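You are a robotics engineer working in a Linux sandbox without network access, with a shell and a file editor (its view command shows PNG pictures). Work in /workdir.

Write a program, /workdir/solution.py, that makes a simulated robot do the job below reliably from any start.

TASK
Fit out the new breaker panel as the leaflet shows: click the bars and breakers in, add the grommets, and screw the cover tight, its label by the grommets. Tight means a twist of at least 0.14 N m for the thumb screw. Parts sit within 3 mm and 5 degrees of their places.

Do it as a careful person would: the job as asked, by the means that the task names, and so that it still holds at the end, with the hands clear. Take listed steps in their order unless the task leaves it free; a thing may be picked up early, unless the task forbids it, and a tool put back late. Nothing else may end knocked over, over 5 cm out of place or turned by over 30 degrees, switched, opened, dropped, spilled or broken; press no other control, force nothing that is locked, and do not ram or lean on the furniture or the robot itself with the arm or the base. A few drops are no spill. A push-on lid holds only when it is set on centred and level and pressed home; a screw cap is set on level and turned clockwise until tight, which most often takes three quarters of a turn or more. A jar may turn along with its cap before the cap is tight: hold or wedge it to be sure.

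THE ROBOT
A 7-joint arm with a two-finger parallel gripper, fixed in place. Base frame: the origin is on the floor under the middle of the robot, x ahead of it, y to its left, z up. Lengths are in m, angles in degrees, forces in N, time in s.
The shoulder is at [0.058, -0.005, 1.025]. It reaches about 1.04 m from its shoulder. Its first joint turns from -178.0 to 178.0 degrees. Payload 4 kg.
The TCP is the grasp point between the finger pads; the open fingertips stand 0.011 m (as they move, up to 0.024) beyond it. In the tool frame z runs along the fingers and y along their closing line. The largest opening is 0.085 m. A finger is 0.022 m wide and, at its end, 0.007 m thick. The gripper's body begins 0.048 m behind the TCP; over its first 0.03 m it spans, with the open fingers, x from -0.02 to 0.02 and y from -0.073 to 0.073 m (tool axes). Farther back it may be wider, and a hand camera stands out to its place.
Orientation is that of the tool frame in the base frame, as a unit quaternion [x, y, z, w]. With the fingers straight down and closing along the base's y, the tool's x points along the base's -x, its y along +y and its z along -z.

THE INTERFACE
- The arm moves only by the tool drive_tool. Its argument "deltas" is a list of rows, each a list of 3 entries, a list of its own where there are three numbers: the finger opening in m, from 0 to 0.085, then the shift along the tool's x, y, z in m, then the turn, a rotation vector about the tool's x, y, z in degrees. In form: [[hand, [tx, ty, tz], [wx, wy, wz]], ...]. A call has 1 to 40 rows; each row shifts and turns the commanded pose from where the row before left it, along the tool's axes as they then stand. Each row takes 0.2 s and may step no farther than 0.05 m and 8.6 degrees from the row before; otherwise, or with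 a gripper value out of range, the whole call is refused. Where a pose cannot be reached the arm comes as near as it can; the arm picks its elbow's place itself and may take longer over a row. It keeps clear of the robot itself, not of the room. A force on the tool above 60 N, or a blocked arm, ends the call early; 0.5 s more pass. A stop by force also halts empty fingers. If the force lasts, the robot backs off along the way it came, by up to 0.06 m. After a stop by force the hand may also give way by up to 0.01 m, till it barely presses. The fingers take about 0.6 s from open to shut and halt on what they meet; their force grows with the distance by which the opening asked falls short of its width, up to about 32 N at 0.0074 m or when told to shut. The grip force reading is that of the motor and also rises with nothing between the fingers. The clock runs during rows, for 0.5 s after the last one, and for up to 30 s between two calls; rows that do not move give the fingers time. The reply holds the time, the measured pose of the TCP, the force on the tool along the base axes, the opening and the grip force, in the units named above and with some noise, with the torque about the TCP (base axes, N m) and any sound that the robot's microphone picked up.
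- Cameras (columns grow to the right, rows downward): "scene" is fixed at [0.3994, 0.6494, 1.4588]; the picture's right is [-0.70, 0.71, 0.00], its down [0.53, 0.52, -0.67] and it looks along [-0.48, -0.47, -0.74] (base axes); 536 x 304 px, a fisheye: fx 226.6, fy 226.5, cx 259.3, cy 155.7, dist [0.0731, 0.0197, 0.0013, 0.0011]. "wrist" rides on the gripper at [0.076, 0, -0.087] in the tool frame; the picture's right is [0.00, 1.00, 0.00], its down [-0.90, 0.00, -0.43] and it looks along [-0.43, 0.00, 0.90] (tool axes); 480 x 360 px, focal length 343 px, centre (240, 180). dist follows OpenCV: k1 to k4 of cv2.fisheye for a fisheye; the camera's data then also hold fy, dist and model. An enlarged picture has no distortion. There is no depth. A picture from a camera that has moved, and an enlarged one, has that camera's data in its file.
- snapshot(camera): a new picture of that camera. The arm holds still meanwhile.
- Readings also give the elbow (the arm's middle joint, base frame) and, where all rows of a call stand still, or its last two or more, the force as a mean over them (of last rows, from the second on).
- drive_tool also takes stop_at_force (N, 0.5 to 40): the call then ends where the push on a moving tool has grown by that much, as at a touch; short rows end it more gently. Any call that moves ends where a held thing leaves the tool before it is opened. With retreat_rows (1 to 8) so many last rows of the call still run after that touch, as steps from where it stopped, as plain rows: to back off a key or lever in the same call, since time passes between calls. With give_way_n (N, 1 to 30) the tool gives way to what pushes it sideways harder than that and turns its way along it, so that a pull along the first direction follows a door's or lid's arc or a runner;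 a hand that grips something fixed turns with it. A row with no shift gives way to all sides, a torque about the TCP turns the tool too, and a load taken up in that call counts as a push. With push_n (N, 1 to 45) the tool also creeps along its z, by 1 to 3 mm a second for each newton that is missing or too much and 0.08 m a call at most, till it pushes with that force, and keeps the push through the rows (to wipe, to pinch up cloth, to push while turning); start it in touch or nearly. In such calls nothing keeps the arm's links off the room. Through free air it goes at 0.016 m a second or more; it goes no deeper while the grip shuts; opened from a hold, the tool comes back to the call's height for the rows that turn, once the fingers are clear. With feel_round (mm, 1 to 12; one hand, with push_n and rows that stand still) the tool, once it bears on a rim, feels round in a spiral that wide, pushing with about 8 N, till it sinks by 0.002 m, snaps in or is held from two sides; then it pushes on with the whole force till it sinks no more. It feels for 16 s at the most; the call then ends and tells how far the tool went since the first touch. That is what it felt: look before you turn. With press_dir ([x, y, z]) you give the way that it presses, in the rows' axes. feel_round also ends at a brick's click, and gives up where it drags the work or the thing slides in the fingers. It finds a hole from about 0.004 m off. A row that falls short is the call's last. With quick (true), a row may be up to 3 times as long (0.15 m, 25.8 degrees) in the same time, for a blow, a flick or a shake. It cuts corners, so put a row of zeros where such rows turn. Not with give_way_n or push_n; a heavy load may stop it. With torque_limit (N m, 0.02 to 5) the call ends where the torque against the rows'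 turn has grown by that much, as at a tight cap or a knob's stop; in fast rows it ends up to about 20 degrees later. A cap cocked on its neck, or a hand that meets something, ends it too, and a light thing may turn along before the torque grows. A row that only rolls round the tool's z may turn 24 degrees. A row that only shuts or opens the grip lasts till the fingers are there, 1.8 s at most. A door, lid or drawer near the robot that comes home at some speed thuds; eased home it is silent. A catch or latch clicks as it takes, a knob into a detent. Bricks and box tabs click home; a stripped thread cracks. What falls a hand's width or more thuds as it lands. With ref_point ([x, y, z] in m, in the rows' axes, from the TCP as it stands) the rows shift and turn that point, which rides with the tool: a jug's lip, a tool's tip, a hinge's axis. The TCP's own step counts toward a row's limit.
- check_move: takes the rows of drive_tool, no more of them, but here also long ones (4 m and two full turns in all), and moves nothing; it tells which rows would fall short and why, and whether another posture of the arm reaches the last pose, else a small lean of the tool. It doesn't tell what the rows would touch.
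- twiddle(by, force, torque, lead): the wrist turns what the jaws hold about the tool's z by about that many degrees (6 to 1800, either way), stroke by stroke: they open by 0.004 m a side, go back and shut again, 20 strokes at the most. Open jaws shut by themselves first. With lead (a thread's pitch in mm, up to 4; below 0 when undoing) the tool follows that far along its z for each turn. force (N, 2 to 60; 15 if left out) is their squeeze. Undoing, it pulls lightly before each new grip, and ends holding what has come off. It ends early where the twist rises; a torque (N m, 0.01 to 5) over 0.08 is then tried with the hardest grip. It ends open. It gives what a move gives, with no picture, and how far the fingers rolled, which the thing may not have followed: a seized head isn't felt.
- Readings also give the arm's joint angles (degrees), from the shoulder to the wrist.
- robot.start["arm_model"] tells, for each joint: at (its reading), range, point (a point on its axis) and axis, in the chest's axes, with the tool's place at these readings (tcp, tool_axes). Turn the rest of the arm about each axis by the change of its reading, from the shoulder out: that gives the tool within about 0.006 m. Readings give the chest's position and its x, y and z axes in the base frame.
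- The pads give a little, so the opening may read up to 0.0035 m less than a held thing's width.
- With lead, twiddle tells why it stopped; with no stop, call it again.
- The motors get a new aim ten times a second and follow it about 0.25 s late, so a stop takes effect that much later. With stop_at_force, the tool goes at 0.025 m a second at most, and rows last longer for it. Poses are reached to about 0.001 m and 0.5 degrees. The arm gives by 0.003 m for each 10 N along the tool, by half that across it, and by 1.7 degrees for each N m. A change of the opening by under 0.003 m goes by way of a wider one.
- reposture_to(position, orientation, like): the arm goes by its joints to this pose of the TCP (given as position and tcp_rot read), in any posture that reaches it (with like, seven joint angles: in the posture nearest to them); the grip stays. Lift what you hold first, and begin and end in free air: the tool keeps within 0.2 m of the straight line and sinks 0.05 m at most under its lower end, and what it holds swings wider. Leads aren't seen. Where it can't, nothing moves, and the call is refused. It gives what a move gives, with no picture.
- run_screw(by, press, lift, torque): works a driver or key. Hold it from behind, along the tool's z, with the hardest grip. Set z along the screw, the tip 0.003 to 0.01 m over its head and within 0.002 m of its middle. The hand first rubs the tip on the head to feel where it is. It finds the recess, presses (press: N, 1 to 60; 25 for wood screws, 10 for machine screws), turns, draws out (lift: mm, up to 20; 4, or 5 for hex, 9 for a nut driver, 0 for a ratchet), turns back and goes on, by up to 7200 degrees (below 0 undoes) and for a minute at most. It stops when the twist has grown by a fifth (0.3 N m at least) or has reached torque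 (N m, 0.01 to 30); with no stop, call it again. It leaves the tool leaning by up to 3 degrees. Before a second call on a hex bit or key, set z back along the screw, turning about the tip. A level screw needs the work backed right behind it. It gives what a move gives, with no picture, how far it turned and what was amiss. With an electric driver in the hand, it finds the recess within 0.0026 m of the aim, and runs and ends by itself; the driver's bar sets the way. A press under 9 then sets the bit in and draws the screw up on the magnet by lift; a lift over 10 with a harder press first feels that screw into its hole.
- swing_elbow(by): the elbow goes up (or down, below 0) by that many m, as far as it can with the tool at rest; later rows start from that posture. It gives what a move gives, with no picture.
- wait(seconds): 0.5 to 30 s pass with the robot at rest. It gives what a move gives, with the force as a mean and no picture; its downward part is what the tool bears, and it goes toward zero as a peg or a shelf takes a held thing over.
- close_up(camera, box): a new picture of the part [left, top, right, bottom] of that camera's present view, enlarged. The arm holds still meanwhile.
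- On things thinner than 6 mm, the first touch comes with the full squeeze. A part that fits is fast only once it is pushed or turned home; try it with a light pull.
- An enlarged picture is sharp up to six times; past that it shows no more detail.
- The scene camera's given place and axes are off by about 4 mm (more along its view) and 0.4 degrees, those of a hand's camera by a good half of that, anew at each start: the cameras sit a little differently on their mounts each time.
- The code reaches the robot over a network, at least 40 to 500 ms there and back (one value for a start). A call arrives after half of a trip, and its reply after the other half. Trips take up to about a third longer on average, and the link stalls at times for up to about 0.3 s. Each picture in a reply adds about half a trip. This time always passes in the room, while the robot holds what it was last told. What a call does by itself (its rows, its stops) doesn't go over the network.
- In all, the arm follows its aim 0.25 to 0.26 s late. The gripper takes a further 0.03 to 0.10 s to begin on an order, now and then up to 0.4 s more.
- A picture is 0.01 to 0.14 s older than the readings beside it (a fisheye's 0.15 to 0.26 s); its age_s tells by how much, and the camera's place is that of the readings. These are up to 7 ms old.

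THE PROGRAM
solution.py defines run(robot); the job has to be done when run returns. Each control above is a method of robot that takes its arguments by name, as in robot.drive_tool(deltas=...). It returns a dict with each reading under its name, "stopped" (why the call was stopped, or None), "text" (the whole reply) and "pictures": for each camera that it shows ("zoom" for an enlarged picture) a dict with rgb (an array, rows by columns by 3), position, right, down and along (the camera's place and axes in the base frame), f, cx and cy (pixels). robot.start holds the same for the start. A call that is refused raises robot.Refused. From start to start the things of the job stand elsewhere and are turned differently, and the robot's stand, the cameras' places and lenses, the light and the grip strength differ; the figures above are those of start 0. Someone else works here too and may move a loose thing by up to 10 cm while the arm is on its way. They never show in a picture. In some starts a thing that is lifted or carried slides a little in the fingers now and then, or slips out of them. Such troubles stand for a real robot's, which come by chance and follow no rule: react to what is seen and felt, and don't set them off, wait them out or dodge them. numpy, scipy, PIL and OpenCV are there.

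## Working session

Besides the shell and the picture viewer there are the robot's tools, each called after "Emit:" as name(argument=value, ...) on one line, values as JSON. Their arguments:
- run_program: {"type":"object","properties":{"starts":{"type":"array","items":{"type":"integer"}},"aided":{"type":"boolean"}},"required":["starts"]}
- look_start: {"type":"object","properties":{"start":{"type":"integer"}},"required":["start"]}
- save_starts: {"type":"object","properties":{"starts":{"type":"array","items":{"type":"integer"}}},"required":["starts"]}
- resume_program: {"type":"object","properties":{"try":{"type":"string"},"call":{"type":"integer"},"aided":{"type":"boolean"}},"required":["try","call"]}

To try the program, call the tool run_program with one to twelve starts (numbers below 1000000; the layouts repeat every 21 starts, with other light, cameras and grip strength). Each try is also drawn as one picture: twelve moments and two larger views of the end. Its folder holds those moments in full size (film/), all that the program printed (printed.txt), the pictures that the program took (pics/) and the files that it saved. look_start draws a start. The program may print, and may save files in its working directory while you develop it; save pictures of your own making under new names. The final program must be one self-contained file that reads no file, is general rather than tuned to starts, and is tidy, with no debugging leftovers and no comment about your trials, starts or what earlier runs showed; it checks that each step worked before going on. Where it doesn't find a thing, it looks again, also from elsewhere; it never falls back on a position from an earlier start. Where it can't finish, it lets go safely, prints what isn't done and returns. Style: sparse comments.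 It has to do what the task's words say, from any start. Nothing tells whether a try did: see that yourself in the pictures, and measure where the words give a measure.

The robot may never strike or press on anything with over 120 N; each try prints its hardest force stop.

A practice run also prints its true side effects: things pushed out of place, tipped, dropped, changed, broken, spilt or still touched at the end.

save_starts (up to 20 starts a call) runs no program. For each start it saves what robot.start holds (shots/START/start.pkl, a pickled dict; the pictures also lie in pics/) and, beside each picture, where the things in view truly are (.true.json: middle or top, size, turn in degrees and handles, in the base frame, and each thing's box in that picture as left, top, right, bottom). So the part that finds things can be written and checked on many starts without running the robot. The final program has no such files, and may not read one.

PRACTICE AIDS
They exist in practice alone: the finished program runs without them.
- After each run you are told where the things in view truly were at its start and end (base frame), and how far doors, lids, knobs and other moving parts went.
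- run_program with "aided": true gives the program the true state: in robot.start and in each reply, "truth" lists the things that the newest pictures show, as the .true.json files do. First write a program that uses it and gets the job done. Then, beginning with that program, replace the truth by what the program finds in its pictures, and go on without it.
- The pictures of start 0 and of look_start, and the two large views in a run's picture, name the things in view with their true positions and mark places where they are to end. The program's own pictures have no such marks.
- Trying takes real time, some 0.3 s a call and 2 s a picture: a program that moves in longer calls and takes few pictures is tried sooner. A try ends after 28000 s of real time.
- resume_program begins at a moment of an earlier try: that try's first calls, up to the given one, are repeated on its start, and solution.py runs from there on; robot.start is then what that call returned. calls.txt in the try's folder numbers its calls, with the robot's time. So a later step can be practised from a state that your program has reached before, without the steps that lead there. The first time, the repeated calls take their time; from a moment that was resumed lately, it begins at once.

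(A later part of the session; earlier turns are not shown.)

```bash
cd /workdir; cat src/c_vision.py src/d_arm.py
```

```text
# ---------------------------------------------------------------- pictures

# Colour, share, then mean and spread of log red/green, log blue/green and log brightness, all relative to the table.
TONES = np.array([
    (WOOD, 0, 0.2, -0.03, 0.06, -0.60, 0.03, 0.05, 0.30), (WOOD, 0, 0.8, 0.00, 0.00, 0.00, 0.02, 0.03, 0.14),
    (PALE, 0, 0.8, -0.03, 0.03, 0.43, 0.03, 0.04, 0.13), (PALE, 0, 0.2, -0.10, 0.12, 0.42, 0.02, 0.07, 0.10),
    (PALE, 1, 1.0, 0.02, 0.01, -0.67, 0.03, 0.05, 0.18), (GREY, 0, 1.0, -0.13, 0.22, 0.05, 0.02, 0.03, 0.25),
    (GREY, 1, 0.2, -0.22, 0.27, -0.78, 0.06, 0.05, 0.22), (GREY, 1, 0.8, -0.14, 0.23, -0.38, 0.03, 0.04, 0.23),
    (BLACK, 0, 0.2, -0.13, 0.25, -1.33, 0.03, 0.04, 0.27), (BLACK, 0, 0.8, -0.11, 0.21, -0.54, 0.02, 0.03, 0.25),
    (BLACK, 1, 1.0, -0.06, 0.15, -0.95, 0.04, 0.06, 0.22), (RED, 0, 1.0, 0.53, 0.17, -0.15, 0.27, 0.03, 0.30),
    (RED, 1, 1.0, 0.78, 0.12, -0.84, 0.08, 0.05, 0.16), (BLUE, 0, 1.0, -0.27, 0.58, -0.14, 0.07, 0.10, 0.22),
    (BLUE, 1, 1.0, -0.31, 0.64, -0.85, 0.07, 0.06, 0.22), (YELLOW, 0, 1.0, 0.05, -0.67, 0.07, 0.04, 0.19, 0.15),
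    (YELLOW, 1, 1.0, 0.11, -0.83, -0.53, 0.03, 0.16, 0.20), (GREEN, 0, 1.0, -0.48, -0.09, -0.21, 0.08, 0.06, 0.13),
    (GREEN, 1, 1.0, -0.37, 0.06, -0.95, 0.09, 0.08, 0.41), (WHITE, 0, 1.0, -0.11, 0.19, 0.48, 0.02, 0.03, 0.15),
    (WHITE, 1, 1.0, -0.10, 0.15, 0.18, 0.02, 0.04, 0.35), (BRASS, 0, 0.6, 0.00, -0.20, 0.17, 0.04, 0.06, 0.21),
    (BRASS, 0, 0.4, -0.09, 0.00, 0.43, 0.03, 0.13, 0.15), (BRASS, 1, 0.7, 0.13, -0.34, -0.63, 0.03, 0.08, 0.15),
    (BRASS, 1, 0.3, 0.05, -0.15, -0.34, 0.04, 0.09, 0.29), (STEEL, 0, 0.2, -0.18, 0.27, 0.00, 0.04, 0.05, 0.15),
    (STEEL, 0, 0.8, -0.12, 0.21, 0.37, 0.02, 0.03, 0.27), (STEEL, 1, 0.8, -0.02, 0.04, -0.34, 0.02, 0.04, 0.23),
    (STEEL, 1, 0.2, -0.09, 0.16, 0.04, 0.03, 0.04, 0.33), (OTHER, 0, 0.5, -0.10, 0.10, -0.40, 0.25, 0.30, 0.60),
], np.float32)
TABLE_TONE = np.array([0.14, -0.23, 5.15], np.float32)


def camera_pose(picture):
    u, _, v = np.linalg.svd(np.array([picture['right'], picture['down'], picture['along']], float).T)
    return Pose(picture['position'], u @ v)


def tones_of(rgb):
    r, g, b = np.moveaxis(np.log(rgb.astype(np.float32) + 20), -1, 0)
    return np.stack([r - g, b - g, (r + g + b) / 3], -1)


def table_tone(tones, guess):
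    """The commonest wood-like tone of a picture, or the guess where it shows too little wood."""
    tones = tones[::3, ::3].reshape(-1, 3)
    tone = guess
    for spread in ((0.05, 0.07, 0.3), (0.035, 0.05, 0.2), (0.025, 0.035, 0.15), (0.02, 0.03, 0.12)):
        weights = np.exp(-0.5 * (((tones - tone) / spread) ** 2).sum(1))
        if weights.mean() < 0.008:
            return guess
        tone = (weights @ tones / weights.sum()).astype(np.float32)
    return tone


class View:
    """A wrist picture, prepared for matching. Colours and depths are kept at half size."""

    def __init__(self, picture, arm):
        self.arm, self.tool, self.raw, self.rgb = arm, arm.pose, camera_pose(picture), picture['rgb']
        self.f, self.centre = picture['f'], np.array([picture['cx'], picture['cy']]) - 0.5
        self.size = np.array(self.rgb.shape[1::-1])
        self.fingers = hand_shape(arm.width)[:8].at(arm.pose)
        smooth = cv2.GaussianBlur(self.rgb.astype(np.float32), (0, 0), 0.7)
        dx, dy = cv2.Sobel(smooth, -1, 1, 0, scale=1 / 8), cv2.Sobel(smooth, -1, 0, 1, scale=1 / 8)
        xx, xy, yy = (dx * dx).mean(2), (dx * dy).mean(2), (dy * dy).mean(2)
        field = np.dstack([xx - yy, 2 * xy]) / (xx + yy + (2.5 + 0.025 * smooth.mean(2)) ** 2)[..., None]
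        self.field = cv2.resize(field, None, fx=0.5, fy=0.5, interpolation=cv2.INTER_AREA)
        tones = tones_of(cv2.resize(self.rgb, None, fx=0.5, fy=0.5, interpolation=cv2.INTER_AREA))
        self.tone = table_tone(tones, arm.tone)
        odds = np.zeros((OTHER + 1, 2) + tones.shape[:2], np.float32)
        tones = np.moveaxis(tones - self.tone, -1, 0).copy()
        for colour, side, share, *row in TONES:
            z = sum(((tones[i] - row[i]) / row[i + 3]) ** 2 for i in range(3))
            z = np.square(1 / (1 + z / 9))
            odds[int(colour), int(side)] += share / np.prod(row[3:]) * z * z * z
        self.odds = (odds / odds.sum((0, 1))).astype(np.float16)
        self.depth = self.expected = self.world = None

    @property
    def pose(self):
        return self.raw * self.arm.mount

    def project(self, points):
        q = self.pose.inverse().of(points)
        return q[..., :2] / np.maximum(q[..., 2:], 1e-3) * self.f + self.centre, q[..., 2]

    def rays(self, pixels):
        return np.concatenate([(pixels - self.centre) / self.f, np.ones(pixels.shape[:-1] + (1,))], -1) @ self.pose.R.T

    def shows(self, points, margin=0):
        pixels, depth = self.project(points)
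        return (depth > 0.03) & np.all((pixels >= margin) & (pixels <= self.size - 1 - margin), -1)

    def expect(self, world):
        """Renders what is known, so that only the rest counts as evidence."""
        self.world, eye = world, self.pose.p
        shape = self.odds.shape[2:]
        rays = self.rays(np.dstack(np.meshgrid(np.arange(shape[1]), np.arange(shape[0]))) * 2 + 0.5)
        self.depth, colours = np.full(shape, 9, np.float32), np.full(shape, OTHER)
        solids = Solids.join([world, self.fingers])
        pixels, depth = self.project(solids.corners())
        low = np.where(depth.min(1, keepdims=True) > 0.01, pixels.min(1) // 2, 0)
        high = np.where(depth.min(1, keepdims=True) > 0.01, pixels.max(1) // 2 + 2, self.size)
        low, high = [np.clip(a, 0, shape[::-1]).astype(int) for a in (low, high)]
        for i in np.nonzero((high > low).all(1) & (depth.max(1) > 0))[0]:
            part = np.s_[low[i, 1]:high[i, 1], low[i, 0]:high[i, 0]]
            far = solids.hit(i, eye, rays[part]) * (i < len(world) or 1e-3)
            nearer = far < self.depth[part]
            self.depth[part][nearer], colours[part][nearer] = far[nearer], solids.colour[i]
        points = rays * self.depth[..., None]
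        normals = np.cross(np.gradient(points, axis=0), np.gradient(points, axis=1))
        self.labels = colours * 2 + (np.abs(unit(normals)[..., 2]) < 0.6)
        self.expected = np.where(colours == OTHER, 0.3, 0).astype(np.float32)
        for label in np.unique(self.labels):
            near = cv2.dilate((self.labels == label).astype(np.uint8), np.ones((3, 3)))
            self.expected = np.maximum(self.expected, near * self.odds[label // 2, label % 2])
        self.depth[[0, -1]], self.depth[:, [0, -1]] = 0, 0
        return self

    def gain(self, colour):
        """By how much each pixel looks more like a top or a side of this colour than like what is expected there."""
        return np.clip(np.log((self.odds[colour].astype(np.float32) + 0.005) / (self.expected + 0.012)) / 2.5, -1, 1)

    def outline(self, shape, pose):
        """The shape's edge rows that the picture can show, moved onto the rounding of the edges."""
        rows, eye = shape.edges, pose.inverse().of(self.pose.p)
        a, b = [np.sum((eye - rows[:, :3]) * rows[:, i:i + 3], 1) for i in (6, 9)]
        seen = np.where(rows[:, 12] > 0, a * b < 0, np.maximum(a, b) > 0.01) & self.shows(pose.of(rows[:, :3]), 4)
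        others = Solids.join([shape.solids.at(pose), self.fingers] + [self.world] * (self.world is not None))
        seen[seen] = ~others.blocks(self.pose.p, pose.of(rows[seen, :3]), 0.001)
        rows, a, b = rows[seen], a[seen, None], b[seen, None]
        n, m = rows[:, 6:9], rows[:, 9:12]
        out = unit(np.where(a * b < 0, n * np.abs(b) + m * np.abs(a), n + m))
        rows[:, :3] += shape.bevel * (out - n - m) * (np.sum(n * m, 1, keepdims=True) < 0.5)
        return rows

    def match(self, rows, pose, reach):
        """For each edge row, the plane through the eye that holds the picture's edge, and its strength.
        Over a long reach the rows first vote on one shift for all."""
        points = pose.of(rows[:, :3])
        pixels, depth = self.project(points)
        along = unit(self.project(points + rows[:, 3:6] @ pose.R.T * 1e-4)[0] - pixels)
        across = along[:, ::-1] * [1, -1]
        scale = self.f / np.median(depth)
        spread, leap = max(min(reach, 0.0015) * scale, 0.9), int(reach * scale * 1.3) * (reach > 0.002)
        steps = np.arange(-int(2 * spread + 1.5 * leap) - 3, int(2 * spread + 1.5 * leap) + 4)
        grid = pixels[:, None, None] + steps[:, None, None] * across[:, None, None] \
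            + np.array([-1.5, 0, 1.5])[:, None] * along[:, None, None]
        grid = grid.reshape(len(rows), -1, 2).astype(np.float32)
        profile = cv2.remap(self.rgb, grid, None, cv2.INTER_LINEAR, borderMode=cv2.BORDER_REPLICATE)
        profile = profile.reshape(len(rows), -1, 3, 3).mean(2)
        slope = np.sqrt(((profile[:, 2:] - profile[:, :-2]) ** 2).mean(-1))
        left, mid, right = slope[:, :-2], slope[:, 1:-1], slope[:, 2:]
        offsets = steps[2:-2] + 0.5 * (left - right) / np.minimum(left - 2 * mid + right, -1e-6)
        strength = mid / (mid + 10 + 0.1 * profile[:, 2:-2].mean(-1)) * ((mid >= left) & (mid > right))
        index, shift = np.arange(len(rows)), 0
        if leap:
            votes = cv2.GaussianBlur(strength, (0, 1), 0.5 + 0.0004 * scale)
            shifts = np.array(list(itertools.product(np.linspace(-leap, leap, 2 * min(leap, 12) + 1), repeat=2)))
            sums = votes[index, (shifts @ across.T).round().astype(int) - steps[2]].sum(1)
            shift = across @ shifts[np.argmax(sums * (1 - 0.05 * (shifts ** 2).sum(1) / leap ** 2))][:, None]
        best = index, np.argmax(strength * np.exp(-0.5 * ((offsets - shift) / spread) ** 2), 1)
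        found = pixels + np.clip(offsets[best], steps[0], steps[-1])[:, None] * across
        return points, unit(np.cross(self.rays(found), self.rays(found + along))), strength[best], depth / self.f


FLAT, FREE = (0.01, 0.01, 1e-5, 1e-5, 1e-5, 0.2), (0.01, 0.01, 0.01, 0.2, 0.2, 0.2)


def align(shape, pose, views, slack, reaches=(3, 2, 1.5, 1, 0.7, 0.5), axes=EYE, calibrate=False):
    """Fits the pose to the pictures' edges, held back by slack (m, rad); also tells how well each edge point fits."""
    outlines = [(view, view.outline(shape, pose)) for view in views]
    outlines = [(view, rows) for view, rows in outlines if len(rows) > 3]
    if not outlines:
        return pose, np.zeros(1)
    arm = views[0].arm
    prior = np.diag(np.r_[slack, (0.003,) * 3 + (0.005,) * 3 if calibrate else ()] ** -2.0)
    for part in np.s_[:3, :3], np.s_[3:6, 3:6]:
        prior[part] = axes @ prior[part] @ axes.T
    total = np.zeros(len(prior))
    if calibrate:
        total[6:] = np.r_[arm.mount.p, np.radians(turn_vector(arm.mount.R))]
    for reach in np.array(reaches) * MM:
        H, g, fits = prior, prior @ total, []
        middle = pose.of(shape.middle)
        for view, rows in outlines:
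            points, normals, strength, grain = view.match(rows, pose, reach)
            eye = view.pose
            miss = np.sum(normals * (points - eye.p), 1)
            J = np.c_[normals, np.cross(points - middle, normals)]
            if calibrate:
                J = np.c_[J, -normals @ eye.R, -np.cross(points - eye.p, normals) @ eye.R]
            weights = strength ** 2 / (1 + (miss / np.maximum(0.7 * reach, 0.6 * grain)) ** 2) ** 2 / (grain + 0.0005) ** 2
            H, g = H + J.T * weights @ J, g + J.T @ (weights * miss)
            fits.append(np.minimum(2.2 * strength, 1) * np.exp(-0.5 * (miss / (0.7 * grain + 0.0004)) ** 2))
        step = -np.linalg.solve(H, g)
        total += step
        R = turn(np.degrees(step[3:6]))
        pose = Pose(middle + step[:3] + R @ (pose.p - middle), R @ pose.R)
        if calibrate:
            arm.mount = arm.mount * Pose(step[6:9], turn(np.degrees(step[9:])))
    return pose, np.concatenate(fits)


class Evidence:
    """Scores many poses of one shape against some pictures."""

    def __init__(self, shape, views, random):
        self.shape, self.views, self.random = shape, views, random
        self.gains = [np.array([view.gain(c) for c in shape.colours]) for view in views]

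    def pixels(self, view, seen, points):
        q = points.astype(np.float32) @ transposed(seen.R).astype(np.float32) + seen.p[:, None].astype(np.float32)
        scale = np.float32(view.f / 2) / np.maximum(q[..., 2], np.float32(0.01))
        height, width = view.depth.shape
        u = np.clip(q[..., 0] * scale + np.float32(view.centre[0] / 2 + 0.25), 0, width - 1).astype(np.int32)
        v = np.clip(q[..., 1] * scale + np.float32(view.centre[1] / 2 + 0.25), 0, height - 1).astype(np.int32)
        index = v * width + u
        return index, q[..., 2] < view.depth.ravel()[index] + np.float32(0.003), q

    def terms(self, poses, count):
        """Colour evidence, area seen, edge evidence and edge length seen."""
        shape = self.shape
        skin, edges = shape.skin[:count], shape.edges[:count]
        layer = 2 * np.searchsorted(shape.colours, skin[:, 7]) + (poses.R[:, 2] @ skin[:, 3:6].T < 0.6)
        share = skin[:, 6] * shape.skin[:, 6].sum() / skin[:, 6].sum()
        result = np.zeros((4, len(poses)))
        for view, gains in zip(self.views, self.gains):
            seen = view.pose.inverse() * poses
            n = np.nonzero(view.shows(poses.of([shape.middle])[:, 0], -shape.radius * view.f / 0.25))[0]
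            seen = seen[n]
            eye = seen.inverse().p
            far = np.linalg.norm(eye, axis=1)[:, None]

            def facing(rows, i):
                return (eye @ rows[:, i:i + 3].T - np.sum(rows[:, :3] * rows[:, i:i + 3], 1)) / far

            index, free, _ = self.pixels(view, seen, skin[:, :3])
            area = np.maximum(facing(skin, 3), 0) * free
            result[0, n] += (gains.ravel()[index + layer[n] * view.depth.size] * area) @ share
            result[1, n] += area @ share
            index, free, q = self.pixels(view, seen, edges[:, :3])
            a, b = facing(edges, 6), facing(edges, 9)
            free = free * np.where(a * b < 0, 1, (a > 0) * (edges[:, 12] == 0) * 0.7)
            t = edges[:, 3:6].astype(np.float32) @ transposed(seen.R).astype(np.float32)
            du, dv = t[..., 0] * q[..., 2] - q[..., 0] * t[..., 2], t[..., 1] * q[..., 2] - q[..., 1] * t[..., 2]
            field = view.field.reshape(-1, 2)[index]
            agree = (field[..., 0] * (dv * dv - du * du) - 2 * field[..., 1] * du * dv) / (du * du + dv * dv + 1e-12)
            length = shape.step * len(shape.edges) / len(edges)
            result[2, n] += (agree * free).sum(1) * length
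            result[3, n] += free.sum(1) * length
        return result

    def score(self, poses, count=None):
        colour, _, edge, length = self.terms(poses, count)
        return colour + (edge - 0.15 * length) * 1.5 * self.shape.step

    def guesses(self, count, turns, floor, within):
        """Poses that put a random telling point of the shape on a random pixel of its colour."""
        shape, random, poses = self.shape, self.random, []
        anchors = shape.skin[shape.skin[:, 7] == shape.key]
        maps = []
        for view, gains in zip(self.views, self.gains):
            gain = cv2.blur(gains[shape.colours.index(shape.key)].max(0), (2, 2)) * (view.depth > 0.01)
            v, u = np.nonzero(gain > 0.3)
            rays = view.rays(np.c_[u, v] * 2 + 0.5)
            keep = within(view.pose.p + rays * ((floor.level + 0.03 - view.pose.p[2]) / rays[:, 2])[:, None])
            maps.append((rays[keep], gain[v, u][keep] ** 2 / view.f ** 2))
        whole = sum(weights.sum() for _, weights in maps)
        for view, (rays, weights) in zip(self.views, maps):
            n = int(count * weights.sum() / (whole + 1e-12))
            if n:
                rays, R = rays[random.choice(len(rays), n, p=weights / weights.sum())], turns(n)
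                rows = anchors[random.integers(len(anchors), size=(n, 5))]
                facing = -np.einsum('nki,nji,nj->nk', rows[..., 3:6], R, rays) + random.random((n, 5))
                arm = np.einsum('nij,nj->ni', R, rows[np.arange(n), facing.argmax(1), :3])
                height = floor.level - (R[:, 2] @ shape.corners.T).min(1) + floor.spread * random.random(n)
                reach = (height + arm[:, 2] - view.pose.p[2]) / rays[:, 2]
                poses.append(Pose(view.pose.p + rays * reach[:, None] - arm, R))
        return floor.drop(shape, Pose.join(poses)) if poses else None

    def climb(self, poses, floor, tumble):
        """Improves each pose by random steps that grow smaller."""
        shape, random, n, tries = self.shape, self.random, len(poses), 36
        for size in (1, 0.8, 0.6, 0.45, 0.3, 0.2, 0.13, 0.08) * (1 + tumble):
            trial = poses[np.repeat(np.arange(n), tries)]
            spin = random.normal(size=(n * tries, 3)) * [tumble, tumble, 1] * size * min(1.5 / shape.radius ** 0.7, 14)
            spin[1::tries] = 0, 0, 180
            shift = random.normal(size=(n * tries, 3)) * size * (0.002 + 0.16 * shape.corners.std(0))
            spin[::tries], shift[::tries], shift[1::tries] = 0, 0, 0
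            spin[2::3] *= 0.2
            R = turn(spin) @ trial.R
            middle = trial.of([shape.middle])[:, 0] + np.einsum('nij,nj->ni', trial.R, shift)
            trial = floor.drop(shape, Pose(middle - R @ shape.middle, R))
            scores = self.score(trial, 110 if size > 0.25 else 260).reshape(n, tries)
            poses = trial[np.arange(n) * tries + scores.argmax(1)]
        return poses, scores.max(1)

    def search(self, turns, floor, within, count=3000, keep=8, tumble=False):
        """The likeliest poses, the best first."""
        poses = self.guesses(count, turns, floor, within)
        if poses is None:
            return []
        poses = poses[np.argsort(-self.score(poses, 70))[:400]]
        middles, chosen = poses.of([self.shape.middle])[:, 0], []
        for i in range(len(poses)):
            close = np.linalg.norm(middles[chosen] - middles[i], axis=1) < 0.5 * self.shape.radius + 0.005
            alike = self.shape.apart(poses.R[chosen], poses.R[i]) < 25
            if not (close & alike).any() and close.sum() < 2 + 4 * tumble and len(chosen) < keep:
                chosen.append(i)
        poses, scores = self.climb(poses[chosen], floor, tumble)
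        return [poses[i] for i in np.argsort(-scores) if scores[i] > 0]


class Floor:
    """Where a thing comes to rest: on a level, or on the known solids over it."""

    def __init__(self, level, solids=None, centre=None):
        self.level, self.spread, self.heights = level, 0, None
        if solids is not None:
            self.corner = centre[:2] - 0.4
            grid = np.dstack(np.meshgrid(*[np.arange(400) * 0.002 + c for c in self.corner], indexing='ij'))
            self.heights = np.full(grid.shape[:2], level)
            for i, corners in enumerate(solids.corners()):
                low, high = [np.clip((a[:2] - self.corner) / 0.002, 0, 400).astype(int)
                             for a in (corners.min(0), corners.max(0) + 0.002)]
                part, eye = np.s_[low[0]:high[0], low[1]:high[1]], np.r_[corners.mean(0)[:2], level + 50]
                rays = (np.dstack([grid[part], np.full(grid[part].shape[:2], level)]) - eye) / 50
                self.heights[part] = np.maximum(self.heights[part], eye[2] - solids.hit(i, eye, rays))
            self.heights, self.spread = cv2.erode(self.heights, np.ones((2, 2))), 0.06

    def drop(self, shape, poses):
        lift = self.level - (poses.R[:, 2] @ shape.corners.T).min(1)
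        if self.heights is not None:
            points = poses.of(shape.skin[:200, :3])
            cells = np.clip((points[..., :2] - self.corner) / 0.002 + 1, 0, 399).astype(int)
            lift = np.maximum(lift, (self.heights[cells[..., 0], cells[..., 1]] - points[..., 2]).max(1) + poses.p[:, 2])
        return Pose(np.c_[poses.p[:, :2], lift], poses.R)


# ---------------------------------------------------------------- arm

DOWN = np.diag([-1.0, 1.0, -1.0])
STILL = [0.0, 0.0, 0.0]


class Arm:
    """Turns poses into rows and keeps track of the commanded pose."""

    def __init__(self, robot):
        self.robot, start = robot, robot.start
        self.read(start)
        self.aim, self.opening = self.pose, 0.085
        points = np.array(start['arm_model']['point']) + start['chest position']
        self.shoulder = np.r_[points[0, :2], points[1, 2]]
        self.upper, self.fore = np.linalg.norm(points[3] - points[1]), np.linalg.norm(points[5] - points[3])
        self.wrist = np.linalg.norm(points[5] - start['position']) - 0.002
        self.lens = self.pose.inverse() * camera_pose(start['pictures']['wrist'])
        self.mount, self.tone = Pose(), TABLE_TONE

    def read(self, reply):
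        self.pose = Pose(reply['position'], Rotation.from_quat(reply['tcp_rot']).as_matrix())
        self.width, self.joints = reply['gripper_width'], np.array(reply['joint angles'])
        self.force = np.array(reply.get('mean force', reply['wrist_force']))
        self.moment = np.array(reply['moment'])
        self.stopped, self.heard = reply['stopped'] or '', str(reply.get('heard', ''))
        return reply

    def posture(self, poses):
        """Joint angles with the elbow up, and the shoulder's distance from the wrist."""
        x, z = poses.R[..., 0], poses.R[..., 2]
        w = poses.p - z * self.wrist - self.shoulder
        span, a, b = np.linalg.norm(w, axis=-1), self.upper, self.fore
        bend = np.degrees(np.arccos(np.clip((span ** 2 - a * a - b * b) / (2 * a * b), -1, 1)))
        lift = between(w, UP) - np.degrees(np.arccos(np.clip((a * a + span ** 2 - b * b) / (2 * a * span), -1, 1)))
        pan = np.degrees(np.arctan2(w[..., 1], w[..., 0]))
        frame = about(2, pan) @ about(1, lift + bend)
        v = np.einsum('...i,...ij->...j', z, frame)
        twist, pitch = np.degrees(np.arctan2(v[..., 1], v[..., 0])), between(v, UP)
        v = np.einsum('...i,...ij->...j', -x, frame @ about(2, twist) @ about(1, pitch))
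        roll = -np.degrees(np.arctan2(v[..., 1], v[..., 0]))
        return np.stack([pan, lift, 0 * pan, bend, -twist, pitch, roll], -1), span

    def strain(self, poses):
        """0 for an easy pose, over 1 for one out of reach."""
        q, span = self.posture(poses)
        full = self.upper + self.fore
        terms = [(span - full + 0.036) / 0.03, (q[..., 3] - 122) / 16, (q[..., 5] - 100) / 13, (28 - q[..., 5]) / 18,
                 (np.abs(q[..., 4]) - 85) / 35, (np.abs(q[..., 6]) - 135) / 27, (2 - q[..., 1]) / 25]
        return np.maximum(np.max(terms, 0), 0)

    def line(self, start, end, count):
        """Poses from start to end, rolling the way that the last joint allows."""
        lean = swing(start.R[:, 2], end.R[:, 2])
        rest = (turn(lean) @ start.R).T @ end.R
        roll = np.degrees(np.arctan2(rest[1, 0], rest[0, 0]))
        t = np.linspace(0, 1, 13)

        def at(t, roll):
            return Pose(start.p + np.outer(t, end.p - start.p), turn(np.outer(t, lean)) @ start.R @ about(2, t * roll))

        last = np.unwrap(self.posture(at(t, roll))[0][:, 6], period=360)
        if abs(last[-1]) > 180 and abs(roll) > 20:
            roll -= 360 * np.sign(roll)
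        return at(np.linspace(0, 1, count + 1), roll)

    def route(self, stops, start=None, step=0.045, angle=8.2):
        """The poses that the rows lead through, the start first."""
        poses = [Pose.stack([start or self.aim])]
        for end in stops:
            begin = poses[-1][-1]
            rough = self.line(begin, end, 12)
            turned = angle_of(transposed(rough.R[:-1]) @ rough.R[1:]).max() * 12
            count = int(max(np.linalg.norm(end.p - begin.p) / step, turned / angle)) + 1
            poses.append(self.line(begin, end, count)[1:])
        return Pose.join(poses)

    def follow(self, route, settle=0, **options):
        """Drives along a route that begins at the commanded pose; True if nothing stopped it."""
        steps = route[:-1].inverse() * route[1:]
        rows = [[self.opening, p.tolist(), w.tolist()] for p, w in zip(steps.p, turn_vector(steps.R))]
        rows += [[self.opening, STILL, STILL]] * settle
        heard = ''
        for first in range(0, len(rows), 40):
            self.read(self.robot.drive_tool(deltas=rows[first:first + 40], **options))
            heard = self.heard = heard + self.heard
            if self.stopped:
                self.aim = self.pose
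                return False
        self.aim = route[-1]
        if np.linalg.norm(self.force) < 5 and not options:
            off = self.pose.p - self.aim.p
            if np.linalg.norm(off) > 0.004 or angle_of(self.pose.R @ self.aim.R.T) > 2:
                self.aim, self.stopped = self.pose, 'fell short'
                return False
            self.aim = Pose(self.aim.p + 0.25 * off, turn(0.25 * turn_vector(self.pose.R @ self.aim.R.T)) @ self.aim.R)
        return True

    def move(self, *stops, step=0.045, angle=8.2, settle=0, **options):
        return self.follow(self.route(stops, step=step, angle=angle), settle, **options)

    def home_in(self, target, within=0.0004, tries=5):
        """Corrects the tool's pose by its readings, in free air."""
        for _ in range(tries):
            off, twist = target.p - self.pose.p, turn_vector(target.R @ self.pose.R.T)
            if np.linalg.norm(off * [1, 1, 0.5]) < within and np.linalg.norm(twist) < 900 * within:
                break
            self.aim = self.pose
            if not self.move(Pose(self.pose.p + 0.7 * off, turn(0.7 * twist) @ self.pose.R), step=0.01, settle=1):
                return False
        self.aim = self.pose
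        return True

    def hold_still(self, rows=2):
        self.read(self.robot.drive_tool(deltas=[[self.opening, STILL, STILL]] * rows))

    def grip(self, opening):
        self.opening = float(np.clip(opening, 0, 0.085))
        self.hold_still(1)

    def reposture(self, pose):
        like = self.posture(pose)[0]
        try:
            self.read(self.robot.reposture_to(position=pose.p.tolist(), like=like.tolist(),
                                              orientation=Rotation.from_matrix(pose.R).as_quat().tolist()))
        except self.robot.Refused:
            return False
        self.aim = self.pose if self.stopped else pose
        return not self.stopped

    def picture(self, target=None, size=None):
        """A wrist picture, or an enlarged one of size metres about the target."""
        if target is not None:
            q = (self.pose * self.lens * self.mount).inverse().of(target)
            info = self.robot.start['pictures']['wrist']
            full = np.array(info['rgb'].shape[1::-1], float)
            half = full / 2 * np.clip(size / q[2] * info['f'] / full[1], 0.2, 1)
            centre = np.clip(q[:2] / q[2] * info['f'] + [info['cx'], info['cy']], half, full - half)
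            if half[0] < 0.42 * full[0]:
                box = np.r_[centre - half, centre + half].round().astype(int).tolist()
                return View(self.robot.close_up(camera='wrist', box=box)['pictures']['zoom'], self)
        return View(self.robot.snapshot(camera='wrist')['pictures']['wrist'], self)

    def viewpoint(self, target, distance, heading, lean=0, roll=0):
        """The tool's pose for a camera that looks at the target, leaning from plumb toward heading."""
        tool = about(2, heading + 180) @ DOWN
        level = turn(swing((tool @ self.lens.R)[:, 2], -UP)) @ tool
        R = turn(about(2, heading)[:, 1] * -lean) @ about(2, roll) @ level
        return Pose(target - (R @ self.lens.R)[:, 2] * distance - R @ self.lens.p, R)
```

```bash
cd /workdir; cat src/e_scene.py src/f_grips.py
```

```text
# ---------------------------------------------------------------- looking round

TABLE_HEIGHT = 0.74
STOCK = ((LEAFLET, 1), (COVER, 1), (STRIP, 1), (REST, 2), (DOUBLE, 1), (RED_20, 3), (BLUE_15, 3), (YELLOW_GF, 2),
         (MAIN, 1), (GROUND_BAR, 1), (NEUTRAL_BAR, 1), (GROMMET, 3), (SCREW, 4))
FIXTURES = (LEAFLET, STRIP, REST)
UNSEEN_PARTS = Solids.of([(-650, 650, -275, 400, 0, 90)])
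UNSEEN_LEAFLET = Solids.of([(-330, 380, 105, 400, 0, 130), (-330, 380, 170, 400, 0, 270)])
TOUR = ((-380, 100, 420), (-380, -120, 420), (-100, -170, 360), (150, -170, 360), (430, -100, 450), (430, 50, 450))
WIDE_TOUR = tuple((x, y, 340) for y, xs in ((-170, range(-520, 521, 208)), (20, range(520, -521, -208)), (230, (-520, -320, 480)))
                  for x in xs)


class Failure(Exception):
    """The job cannot go on."""


class Mishap(Exception):
    """A step went wrong, and another try may mend it."""


class Thing:
    """pose is None while it is lost; last is where to look first."""

    def __init__(self, shape):
        self.shape, self.pose, self.last, self.placed, self.views = shape, None, None, False, []

    @property
    def middle(self):
        return self.pose.of(self.shape.middle)

    def lose(self):
        if self.pose is not None:
            self.last, self.pose, self.placed, self.views = self.middle, None, False, []


class Sighting:
    """A pose fitted to pictures, and how well they bear it out."""

    def __init__(self, evidence, pose, slack, reaches):
        shape = evidence.shape
        self.pose, fits = align(shape, pose, evidence.views, slack, reaches)
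        colour, self.area, edge, length = evidence.terms(Pose.stack([self.pose]), None)[:, 0]
        self.fit, self.colour, self.edge = fits.mean(), colour / (self.area + 1e-9), edge / (length + 1e-9)
        self.merit = np.sum(fits - 0.4) / len(shape.edges) + 0.5 * colour / shape.skin[:, 6].sum()
        self.sound = self.fit > 0.58 and self.edge > 0.28


class Scout:
    """Knows where things are, and moves the hand among them."""

    def __init__(self, robot):
        self.arm, self.random = Arm(robot), np.random.default_rng(1)
        self.panel, self.table, self.surveyed = None, TABLE_HEIGHT, False
        self.things = [Thing(shape) for shape, count in STOCK for _ in range(count)]

    def known(self, *without):
        return [thing for thing in self.things if thing.pose is not None and thing not in without]

    def solids(self, *without):
        if self.panel is None:
            return Solids.of([(-2000, 2000, -2000, 2000, 0, self.table / MM + 150)])
        fixed = [PANEL.solids, BENCH] + [UNSEEN_PARTS] * (not self.surveyed) + [UNSEEN_LEAFLET] * (self.things[0].pose is None)
        return Solids.join([Solids.join(fixed).at(self.panel)] + [t.shape.solids.at(t.pose) for t in self.known(*without)])

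    def scenery(self, *without):
        return Solids.join([PANEL.looks.at(self.panel), BENCH.at(self.panel)]
                           + [t.shape.looks.at(t.pose) for t in self.known(*without)])

    def on_panel(self, x, y, z=0):
        return self.panel.of(np.array([x, y, z]) * MM)

    def from_edge(self, points):
        """How far points are inside the bench's outline."""
        top = BENCH[:1].at(self.panel)
        return (top.half[0] - np.abs((points - top.centre[0]) @ top.R[0]))[..., :2].min(-1)

    def passable(self, route, body, world, margin):
        """Whether the route is in reach and keeps the margin; straight over its ends, their own room will do."""
        strain = self.arm.strain(route)
        if strain.max() > max(1, strain[0] + 0.05):
            return False
        gap = gaps(body, route, world, margin + MM).min(1)
        sweep = np.linalg.norm(np.diff(route.of(body.centre)[..., :2], axis=0), axis=-1).min(1)
        gone = np.r_[0, np.cumsum(sweep + 0.0004 * angle_of(transposed(route.R[:-1]) @ route.R[1:]))]
        wanted = np.minimum(margin, np.minimum(gap[0] + 0.4 * gone, gap[-1] + 0.4 * (gone[-1] - gone)))
        return bool(np.all(gap >= wanted - 3e-4))

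    def way(self, end, body, world, margin=0.015, start=None, laden=False):
        """The stops of the shortest clear way among some simple ones, or None."""
        start = start or self.arm.aim
        ways = [[end]]
        for rise in (0, 0.013, 0.022, 0.032, 0.043, 0.055, 0.07, 0.09, 0.12, 0.18):
            top = max(start.p[2], end.p[2]) + rise
            up, over = start.raised(top - start.p[2]), end.raised(top - end.p[2])
            ways += [[up, end], [over, end], [up, over, end], [start.backed(rise), end.backed(rise), end]]
        half = self.arm.line(start, end, 2)[1]
        for radius, height in itertools.product((0.68, 0.6, 0.5, 0.42), (0.14, 0.22, 0.32)):
            hub = Pose(np.r_[self.arm.shoulder[:2] + unit((half.p - self.arm.shoulder)[:2]) * radius, self.table + height], half.R)
            plumb = Pose(hub.p, turn(swing(hub.R[:, 2], -UP)) @ hub.R)
            for middle, rise in itertools.product((hub, plumb), (0, 0.04, 0.1)):
                ways.append([start.raised(rise), middle, end.raised(rise), end])
                ways.append([start.backed(rise), middle, end.backed(rise), end])

        def length(stops):
            points = np.array([q.p for q in [start] + stops])
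            overboard = max(0.05 - self.from_edge(points[1:]).min(), 0) if laden else 0
            return np.linalg.norm(np.diff(points, axis=0), axis=1).sum() + 0.005 * len(stops) + 10 * overboard

        for stops in sorted(ways, key=length):
            if self.passable(self.arm.route(stops, start, 0.01, 4), body, world, margin):
                return [b for a, b in zip([start] + stops, stops) if b is end or np.linalg.norm(b.p - a.p) > 1e-4]
        return None

    def travel(self, end, settle=2):
        """Takes the empty hand to a pose."""
        arm = self.arm
        for _ in range(3):
            stops = self.way(end, hand_shape(max(arm.opening, arm.width)), self.solids())
            if stops is None:
                return False
            if arm.move(*stops, settle=settle):
                return True
            log('travel stopped', arm.stopped)
            if arm.stopped != 'fell short':
                arm.move(arm.aim.backed(0.02).raised(0.01))
        return False

    def viewpoints(self, target, distance, leans, others=()):
        """Clear poses that look at the target, the handiest and most unlike the other views first."""
        arm = self.arm
        poses = Pose.stack([arm.viewpoint(target, distance, heading, lean, roll) for lean in leans
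                            for heading in range(0, 360, 30) for roll in range(0, 360 if lean else 1, 45)])
        strain, world = arm.strain(poses), self.solids()
        room = gaps(hand_shape(arm.opening), poses, world, 0.04).min(1)
        keep = (strain < 0.7) & (room > 0.016)
        poses, cost = poses[keep], (strain + 20 * (0.04 - room))[keep]
        eyes = (poses * arm.lens).p
        cost += np.linalg.norm(poses.p - arm.aim.p, axis=1) + angle_of(poses.R @ arm.aim.R.T) / 150
        cost += np.abs(arm.posture(poses)[0][:, 6] - arm.joints[6]) / 400
        for view in others:
            cost += 1.5 * np.maximum(1 - between(eyes - target, view.pose.p - target) / 45, 0)
        cost += [3 * (world.distances(np.linspace(target + UP * 0.012, eye, 12)[2:]).min() < 0.002) for eye in eyes]
        return [poses[i] for i in np.argsort(cost)]

    def look_at(self, target, distance, leans=(15, 30), others=(), size=None):
        for extra in (0, 0.07, 0.15):
            for pose in self.viewpoints(target, distance + extra, leans + (40, 50) * (extra > 0), others)[:4]:
                if self.travel(pose):
                    return self.arm.picture(target if size else None, size)
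        return self.arm.picture()

    def unfold(self):
        """Brings the arm into the elbow-up posture that the plans assume."""
        arm = self.arm
        heading = np.degrees(np.arctan2(*(arm.pose.p - arm.shoulder)[1::-1]))
        pose = self.overview(np.clip(heading, -35, 15))
        if abs(arm.joints[2]) > 8 and abs(arm.joints[0] - heading) > 90 or not arm.move(pose):
            arm.reposture(pose)
        if abs(arm.joints[2]) > 8:
            arm.reposture(pose)

    def overview(self, heading):
        return self.arm.viewpoint(np.r_[about(2, heading)[:2, 0] * 0.66, self.table], 0.52, heading, 12)

    def fit_panel(self, views):
        for view in views:
            view.expect(Solids.of([(-3000, 3000, -3000, 3000, 0, self.table / MM, WOOD)]))
        found = Evidence(PANEL, views, self.random).search(
            lambda n: about(2, self.random.uniform(0, 360, n)), Floor(self.table), lambda p: p[:, 0] > 0.1, 5000)
        slack = (0.01, 0.01, 0.003, 0.005, 0.005, 0.1)
        fits = [align(PANEL, pose, views, slack, (8, 5, 3, 2, 1.5, 1)) for pose in found[:3]]
        if not fits:
            return None, 0
        best = max(fits, key=lambda fit: fit[1].mean())[0]
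        fits += [align(PANEL, best * Pose([x * PITCH * MM, 0, 0]), views, slack, (4, 3, 2, 1)) for x in (-1, -0.5, 0.5, 1)]
        return max(((pose, fit.mean()) for pose, fit in fits), key=lambda fit: fit[1])

    def find_panel(self):
        arm = self.arm
        self.unfold()
        here = np.degrees(np.arctan2(*arm.pose.p[1::-1]))
        for heading in sorted((-35, 15), key=lambda h: abs(h - here)) + [-10, -60, 40, -85, 65]:
            self.travel(self.overview(heading))
            view = arm.picture()
            pose, fit = self.fit_panel([view])
            log('panel fit', fit)
            if fit > 0.6 and view.shows(pose.of(PANEL.corners)).mean() > 0.7:
                self.panel, arm.tone = pose, view.tone
                views = self.calibrate(view)
                if views:
                    return views
                self.panel, self.table, arm.mount = None, TABLE_HEIGHT, Pose()
        raise Failure("the panel's box was not found")

    def calibrate(self, first):
        """Measures the box and the camera's seat on the hand together, from unlike views."""
        arm, views = self.arm, [first]
        for _ in range(5):
            poses = self.viewpoints(self.on_panel(0, 0, 40), 0.31, (10, 25, 38), views)
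            unlike = [min(angle_of(pose.R @ view.tool.R.T) for view in views) for pose in poses]
            for i in sorted(range(len(poses)), key=lambda i: i / len(poses) - min(unlike[i], 80) / 60)[:6]:
                if self.travel(poses[i], settle=3):
                    views.append(arm.picture())
                    break
        slack = (0.01, 0.01, 0.003, 0.002, 0.002, 0.1)
        for reaches in ((10, 7, 5, 4, 3, 3), (3, 2, 1.5, 1, 0.7, 0.5, 0.5)):
            pose, fit = align(PANEL, self.panel, views, slack, reaches, calibrate=True)
            self.panel = Pose(pose.p, about(2, pose.yaw))
        self.table, arm.tone = self.panel.p[2] - 0.0004, np.median([view.tone for view in views], 0)
        log('calibrated', fit.mean(), self.panel.p, self.panel.yaw, arm.mount.p * 1000, turn_vector(arm.mount.R))
        return views if fit.mean() > 0.72 else None

    def evidence(self, shape, views, *without):
        world = self.scenery(*without)
        return Evidence(shape, [view.expect(world) for view in views], self.random)

    def slack(self, shape, pose):
        if shape in (COVER, LEAFLET) or abs(pose.of(shape.corners)[:, 2].min() - self.table) > 1e-4:
            return FREE
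        return (0.01, 0.01, 0.003) + FLAT[3:] if shape is SCREW and pose.R[2, 2] > 0.99 else FLAT

    def sight(self, evidence, pose, twins=(), reaches=(3, 2, 1.5, 1, 0.7)):
        """The best fit of the shape near the pose, or near a turn of it that looks much the same."""
        shape, slack = evidence.shape, self.slack(evidence.shape, pose)
        found = [Sighting(evidence, pose, slack, reaches)]
        for R in twins:
            twin = shape.turned(found[0].pose, R)
            if slack is not FREE:
                twin = shape.resting(*twin.of(shape.middle)[:2], self.table, twin.R)
            found.append(Sighting(evidence, twin, slack, (2, 1.5, 1, 0.7)))
        return max(found, key=lambda sighting: sighting.merit)

    def take_stock(self, views):
        """Looks in the pictures for all that is not found yet, standing as it is set out."""
        for shape, _ in STOCK:
            wanted = [thing for thing in self.things if thing.shape is shape and thing.pose is None]
            if not wanted:
                continue
            evidence, spread = self.evidence(shape, views), 6 if shape in FIXTURES else 180
            poses = evidence.search(lambda n: about(2, self.panel.yaw + self.random.uniform(-spread, spread, n)) @ shape.rests[0],
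                                    Floor(self.table + 0.012 * (shape is COVER)), lambda p: self.from_edge(p) > -0.03,
                                    1500 * len(wanted) + 1000, 3 * len(wanted) + 2)
            reaches = (12, 8, 5, 4, 3, 2, 1, 0.7) if shape in (COVER, LEAFLET) else (3, 2, 1.5, 1, 0.7)
            for pose in poses:
                others = [thing for thing in self.known() if thing.shape is shape]
                if wanted and all(gaps(shape.solids, Pose.stack([pose]), shape.solids.at(t.pose)).min() > -0.004 for t in others):
                    seen = self.sight(evidence, pose, [R for R in shape.twins if R[2, 2] > 0.9], reaches)
                    log(' stock', shape.name, self.panel.inverse().of(seen.pose.p) / MM, seen.fit, seen.colour, seen.edge)
                    if seen.sound:
                        wanted.pop(0).pose = seen.pose

    def lost(self):
        return [thing for thing in self.things if thing.pose is None and thing.shape not in FIXTURES]

    def survey(self):
        views = self.find_panel()
        views += [self.look_at(self.on_panel(x, y), distance * MM) for x, y, distance in TOUR]
        views.append(self.look_at(self.on_panel(0, 200, 150), 0.42, (40, 50)))
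        self.take_stock(views)
        for first in range(0, len(WIDE_TOUR), 3):
            if self.lost():
                views = views[:6] + [self.look_at(self.on_panel(x, y), distance * MM, (10, 20))
                                     for x, y, distance in WIDE_TOUR[first:first + 3]]
                self.take_stock(views)
        self.surveyed = True

    def any_turns(self, shape, flat):
        def turns(n):
            R = about(2, self.random.uniform(0, 360, n)) @ shape.rests[self.random.integers(len(shape.rests), size=n)]
            return R if flat else turn(self.random.normal(size=(n, 3)) * [25, 25, 0]) @ R
        return turns

    def hunt(self, thing, views, centre, radius):
        """Sightings of a thing that may lie in any way, on the bench or on other things; the best first."""
        shape, evidence = thing.shape, self.evidence(thing.shape, views, thing)

        def within(points):
            return np.linalg.norm((points - centre)[:, :2], axis=1) < radius

        heaps = Floor(self.table, self.solids(thing), centre)
        poses = evidence.search(self.any_turns(shape, True), Floor(self.table), within, 5000, 8)[:3]
        poses += evidence.search(self.any_turns(shape, False), heaps, within, 8000, 10, tumble=True)[:4]
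        found = [self.sight(evidence, shape.levelled(pose, self.table) or pose, shape.twins) for pose in poses]
        for seen in found:
            log(' hunt', shape.name, self.panel.inverse().of(seen.pose.of(shape.middle)) / MM, seen.pose.R[2], seen.fit, seen.colour, seen.edge, seen.area * 1e6)
        return sorted(found, key=lambda seen: -seen.merit)

    def look_twice(self, target, distance):
        first = self.look_at(target, distance, (15, 25))
        return [first, self.look_at(target, distance, (15, 25), [first])]

    def seek(self, thing):
        """Finds a lost thing: first round where it was, then all over the bench."""
        thing.lose()
        self.arm.grip(0.085)
        big = thing.shape.radius
        spots = [np.r_[thing.last[:2], self.table + 0.03]] * 2 if thing.last is not None else []
        for spot in spots + [self.on_panel(x, y, 30) for x, y, _ in WIDE_TOUR]:
            for rough in self.hunt(thing, self.look_twice(spot, 0.3 + big), spot, 0.2)[:2]:
                if rough.fit > 0.5 and rough.colour > 0.1:
                    middle = rough.pose.of(thing.shape.middle)
                    views = self.look_twice(middle, 0.17 + big)
                    found = self.hunt(thing, views, middle, 0.03 + big) + [self.sight(self.evidence(thing.shape, views), rough.pose, thing.shape.twins)]
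                    best = max(found, key=lambda seen: seen.merit)
                    if best.sound:
                        thing.pose, thing.views = best.pose, views
                        return
        raise Failure(f'a {thing.shape.name} is nowhere to be found')


# ---------------------------------------------------------------- grips

ROOM = 0.003


class Grips:
    """The ways to hold a shape: poses of the tool in the shape's frame, with their widths and costs.
    A pinch is a closing axis, the block between the pads, the pads' offsets, the area that suffices and a penalty."""

    def __init__(self, shape, pinches, step=15):
        parts = [self.sample(shape, step, *pinch) for pinch in pinches]
        self.poses = Pose.join([part[0] for part in parts])
        self.width, self.cost, self.central = [np.concatenate([part[i] for part in parts]) for i in (1, 2, 3)]

    @staticmethod
    def sample(shape, step, axis, block, offsets, enough, penalty):
        low, high = np.reshape(block, (3, 2)).T * MM
        width, centre = (high - low)[axis], (low + high) / 2
        ticks = [[a + 1e-4] if i == axis else np.arange(a + MM / 2, b, MM) for i, (a, b) in enumerate(zip(low, high))]
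        face = np.array(list(itertools.product(*ticks)))
        face = face[shape.solids.distances(face).min(1) < 0.0004] - centre
        z = -EYE[2 if axis < 2 else 0]
        depths, lines, poses, costs = np.arange(38, 1.9, -0.5) * MM, [], [], []
        for angle, side, offset in itertools.product(range(0, 360, step), (1, -1), np.array(offsets) * MM):
            R = about(axis, angle) @ np.c_[np.cross(side * EYE[axis], z), side * EYE[axis], z]
            x, _, along = (face @ R).T
            under = np.abs(x - offset) < 0.011
            if under.any():
                tips = along[under].min() + depths
                covered = along[under] < tips[:, None]
                area = covered.sum(1)
                aside = np.abs(covered @ x[under] / np.maximum(area, 1))
                keep = (area > 0.3 * enough) & (area < 1.6 * enough)
                poses.append(Pose(centre + np.outer(tips - fingertip(width), R[:, 2]) + offset * R[:, 0],
                                  np.tile(R, (len(tips), 1, 1)))[keep])
                costs.append(penalty + (2.5 * np.maximum(1 - area / enough, 0) ** 2 + aside / 0.04)[keep])
                lines += [(len(poses), offset == 0)] * keep.sum()
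        poses, costs, (lines, central) = Pose.join(poses), np.concatenate(costs), np.array(lines).T
        keep = gaps(hand_shape(width + 0.002), poses, shape.solids, 0.002).min(1) > 0.0004
        keep &= gaps(hand_shape(width + 0.002)[4:], poses, shape.solids, 0.003).min(1) > 0.002
        keep = np.concatenate([np.nonzero(keep & (lines == line))[0][::4] for line in np.unique(lines)])
        return poses[keep], np.full(len(keep), width), costs[keep], central[keep] > 0


@functools.cache
def grips_of(shape):
    if shape is COVER:
        strips = [(0, block, (-40, -20, 0, 20, 40), 40, 1.5) for block in mirrored(115, 160, -23, 23, 0.5, 3, y=(1,))]
        return Grips(shape, [(1, (-30, 30, 52, 58, 3, 25), (-16, -8, 0, 8, 16), 380, 0)], 5)
    if shape is SCREW:
        return Grips(shape, [(1, (-2, 2, -9.5, 9.5, 14, 28), (-5, 0, 5), 44, 0)])
    if shape is GROMMET:
        return Grips(shape, [(1, (-15, 15, -6.5, 6.5, 0, 24), (-5, 0, 5), 300, 0), (0, (-15, 15, -6.5, 6.5, 0, 24), (0,), 110, 0.3),
                             (2, (-15, 15, -6.5, 6.5, 0, 24), (0,), 170, 0.3)])
    if shape in (GROUND_BAR, NEUTRAL_BAR):
        return Grips(shape, [(axis, (-70, 70, -6, 6, 0, 14), (-54, -36, -20, -8, 0, 8, 20, 36, 54), 220, 0) for axis in (1, 2)])
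    w = shape.solids.half[0, 0] / MM
    return Grips(shape, [(1, (-w, w, -22, 22, 49.5, 60), (-8, -6, -4, 0, 4, 6, 8), 150, 0),
                         (1, (-w, w, -38, 38, 0, 49.5), (-12, -6, 0, 6, 12), 300, 0.6),
                         (0, (-w, w, -38, 38, 0, 60), (-28, -14, 0, 14, 28), 400, 0.2)])


class Move:
    """One pick and put: the tool's pose in the thing's frame, and where the thing goes."""

    def __init__(self, hold, width, target, final):
        self.hold, self.width, self.target, self.final = hold, width, target, final


class Planner(Scout):
    STAGE_COST = 3

    def room(self, tools, width, world, opened=ROOM):
        """The least gap of the hand, shut and open at the poses and open on its way there."""
        wide, least = hand_shape(min(width + 2 * opened, 0.085)), np.full(len(tools), 0.008)
        for body, back in ((hand_shape(width + 0.001)[:4], 0), (wide, 0), (wide, 0.022), (wide, 0.045)):
            live = np.nonzero(least > 0.0008)[0]
            gap = gaps(body, tools[live].backed(back), world, 0.011)
            gap[:, 4:] -= 0.003
            least[live] = np.minimum(least[live], gap.min(1))
        return least

    def options(self, shape, poses, world, lean=70, lift=0.05, among=True):
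        """The cost of every grip at each pose and symmetry; infinite where the hand can't go."""
        grips = grips_of(shape)
        frames = poses.R[:, None] @ shape.same
        down, askew = [frames[..., 2, :] @ grips.poses.R[..., i].T for i in (2, 1)]
        index = np.array(np.nonzero((-down > np.cos(np.radians(lean))) & (np.abs(askew) < 0.8) & among))
        n, i, g = index
        tools = poses[n] * Pose(shape.middle - shape.same[i] @ shape.middle, shape.same[i]) * grips.poses[g]
        strain = np.maximum(self.arm.strain(tools), self.arm.strain(tools.raised(lift)))
        costs = np.full(down.shape, np.inf)
        for width in np.unique(grips.width):
            live = np.nonzero((strain < 0.97) & (grips.width[g] == width))[0]
            if len(live):
                room, where = self.room(tools[live], width, world), tuple(index[:, live])
                cost = grips.cost[g[live]] + 1.5 * strain[live] ** 2 + 2 * (1 + down[where]) + 4 * askew[where] ** 2
                costs[where] = np.where(room > 0.0008, cost + (np.maximum(0.005 - room, 0) / 0.0035) ** 2, np.inf)
        return costs

    def stages(self, thing, world):
        """Poses at free places of the bench where the thing could be set down for a new grip."""
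        shape = thing.shape
        spots = np.array([self.on_panel(x, y, 12) for x in range(-600, 601, 25) for y in range(-200, 351, 25)])
        lying = world[world.corners()[..., 2].max(1) > self.table + 0.002]
        room = np.minimum(lying.distances(spots).min(1), self.from_edge(spots) - 0.03) - shape.radius
        cost = 2 * np.linalg.norm(spots - thing.middle, axis=1) + 25 * np.maximum(0.07 - room, 0) + 100 * (room < 0.01)
        cost += 6 * np.maximum(np.abs(np.linalg.norm((spots - self.arm.shoulder)[:, :2], axis=1) - 0.53) - 0.04, 0)
        turns = np.zeros((0, 3, 3))
        for rest, yaw in itertools.product(shape.rests, range(0, 360, 30)):
            if not (shape.apart(turns, about(2, yaw) @ rest) < 10).any():
                turns = np.concatenate([turns, [about(2, yaw) @ rest]])
        poses = []
        for _ in range(2):
            spot = spots[np.argmin(cost)]
            cost[np.linalg.norm(spots - spot, axis=1) < 0.12] += 10
            poses += [shape.resting(*spot[:2], self.table, R) for R in turns]
        return Pose.stack(poses)

    def load(self, shape, hold, width):
        return Solids.join([hand_shape(width + 0.001), shape.solids.at(hold.inverse())])

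    def choose(self, thing, here, targets, costs, hover, world):
        """The cheapest move for which there is a way; only the first target is the final one."""
        shape, grips, arm = thing.shape, grips_of(thing.shape), self.arm
        total = here.min(0) + costs.min(1) + np.linalg.norm(targets.p - thing.pose.p, axis=1)[:, None]
        best = np.argsort(total, axis=None)[:400]
        n, g = np.unravel_index(best[np.isfinite(total.ravel()[best])], total.shape)
        holds = Pose(shape.middle - shape.same @ shape.middle, shape.same) * grips.poses[g[:, None]]
        picks, puts = thing.pose * holds, targets[n[:, None]] * holds
        rolls = np.abs(arm.posture(picks)[0][:, :, None, 6] - arm.posture(puts)[0][:, None, :, 6])
        total = here.T[g][:, :, None] + costs[n, :, g][:, None] + rolls / 200
        total += np.linalg.norm(targets.p[n] - thing.pose.p, axis=1)[:, None, None]
        for _ in range(8):
            if not np.isfinite(total).any():
                break
            k, i, j = np.unravel_index(total.argmin(), total.shape)
            move = Move(holds[k, i], grips.width[g[k]], puts[k, j] * holds[k, i].inverse(), n[k] == 0)
            end = puts[k, j].moved(hover if move.final else UP * 0.012)
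            if self.way(end, self.load(shape, move.hold, move.width), world, 0.012, picks[k, i], laden=True):
                log('move', shape.name, 'final' if move.final else self.panel.inverse().of(move.target.p) / MM, 'cost', total.min(), 'w', move.width, 'hold', move.hold.p / MM, move.hold.R[:, 2], 'lean', between(picks[k, i].R[:, 2], -UP), between(puts[k, j].R[:, 2], -UP))
                return move
            log('  no way', total.min(), move.width, move.hold.p / MM, arm.posture(picks[k, i])[0], arm.posture(end)[0], arm.strain(picks[k, i]), arm.strain(end))
            alike = (angle_of(picks.R @ picks.R[k, i].T) < 20)[:, :, None] & (angle_of(puts.R @ puts.R[k, j].T) < 20)[:, None]
            total[alike & (n == n[k])[:, None, None]] = np.inf
        return None

    def plan(self, thing, goal, hover, lean, lift):
        """The next move toward the goal: straight there, or to a place where a better grip can be had."""
        shape, world = thing.shape, self.solids(thing)
        here = self.options(shape, Pose.stack([thing.pose]), world)[0]
        there = self.options(shape, Pose.stack([goal]), world, lean, lift)
        if not np.isfinite(here).any():
            return None
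        if (here.min(0) + there[0].min(0)).min() < there.min() + 1.5 * self.STAGE_COST:
            move = self.choose(thing, here, Pose.stack([goal]), there, hover, world)
            if move:
                return move
        stages = self.stages(thing, world)
        among = grips_of(shape).central & (grips_of(shape).cost < 1.2)
        for ends in here, there[0]:
            among[np.argsort(ends.min(0))[:120]] = True
        costs = self.options(shape, stages, world, 62, 0.03, among)
        least, holding = costs.min(1), there[0].min(0)
        for _ in range(3):
            onward = (least + holding).min(1) + self.STAGE_COST
            holding = np.minimum(holding, (least + onward[:, None]).min(0))
        return self.choose(thing, here, Pose.join([Pose.stack([goal]), stages]),
                           np.concatenate([there, costs + onward[:, None, None]]), hover, world)
```

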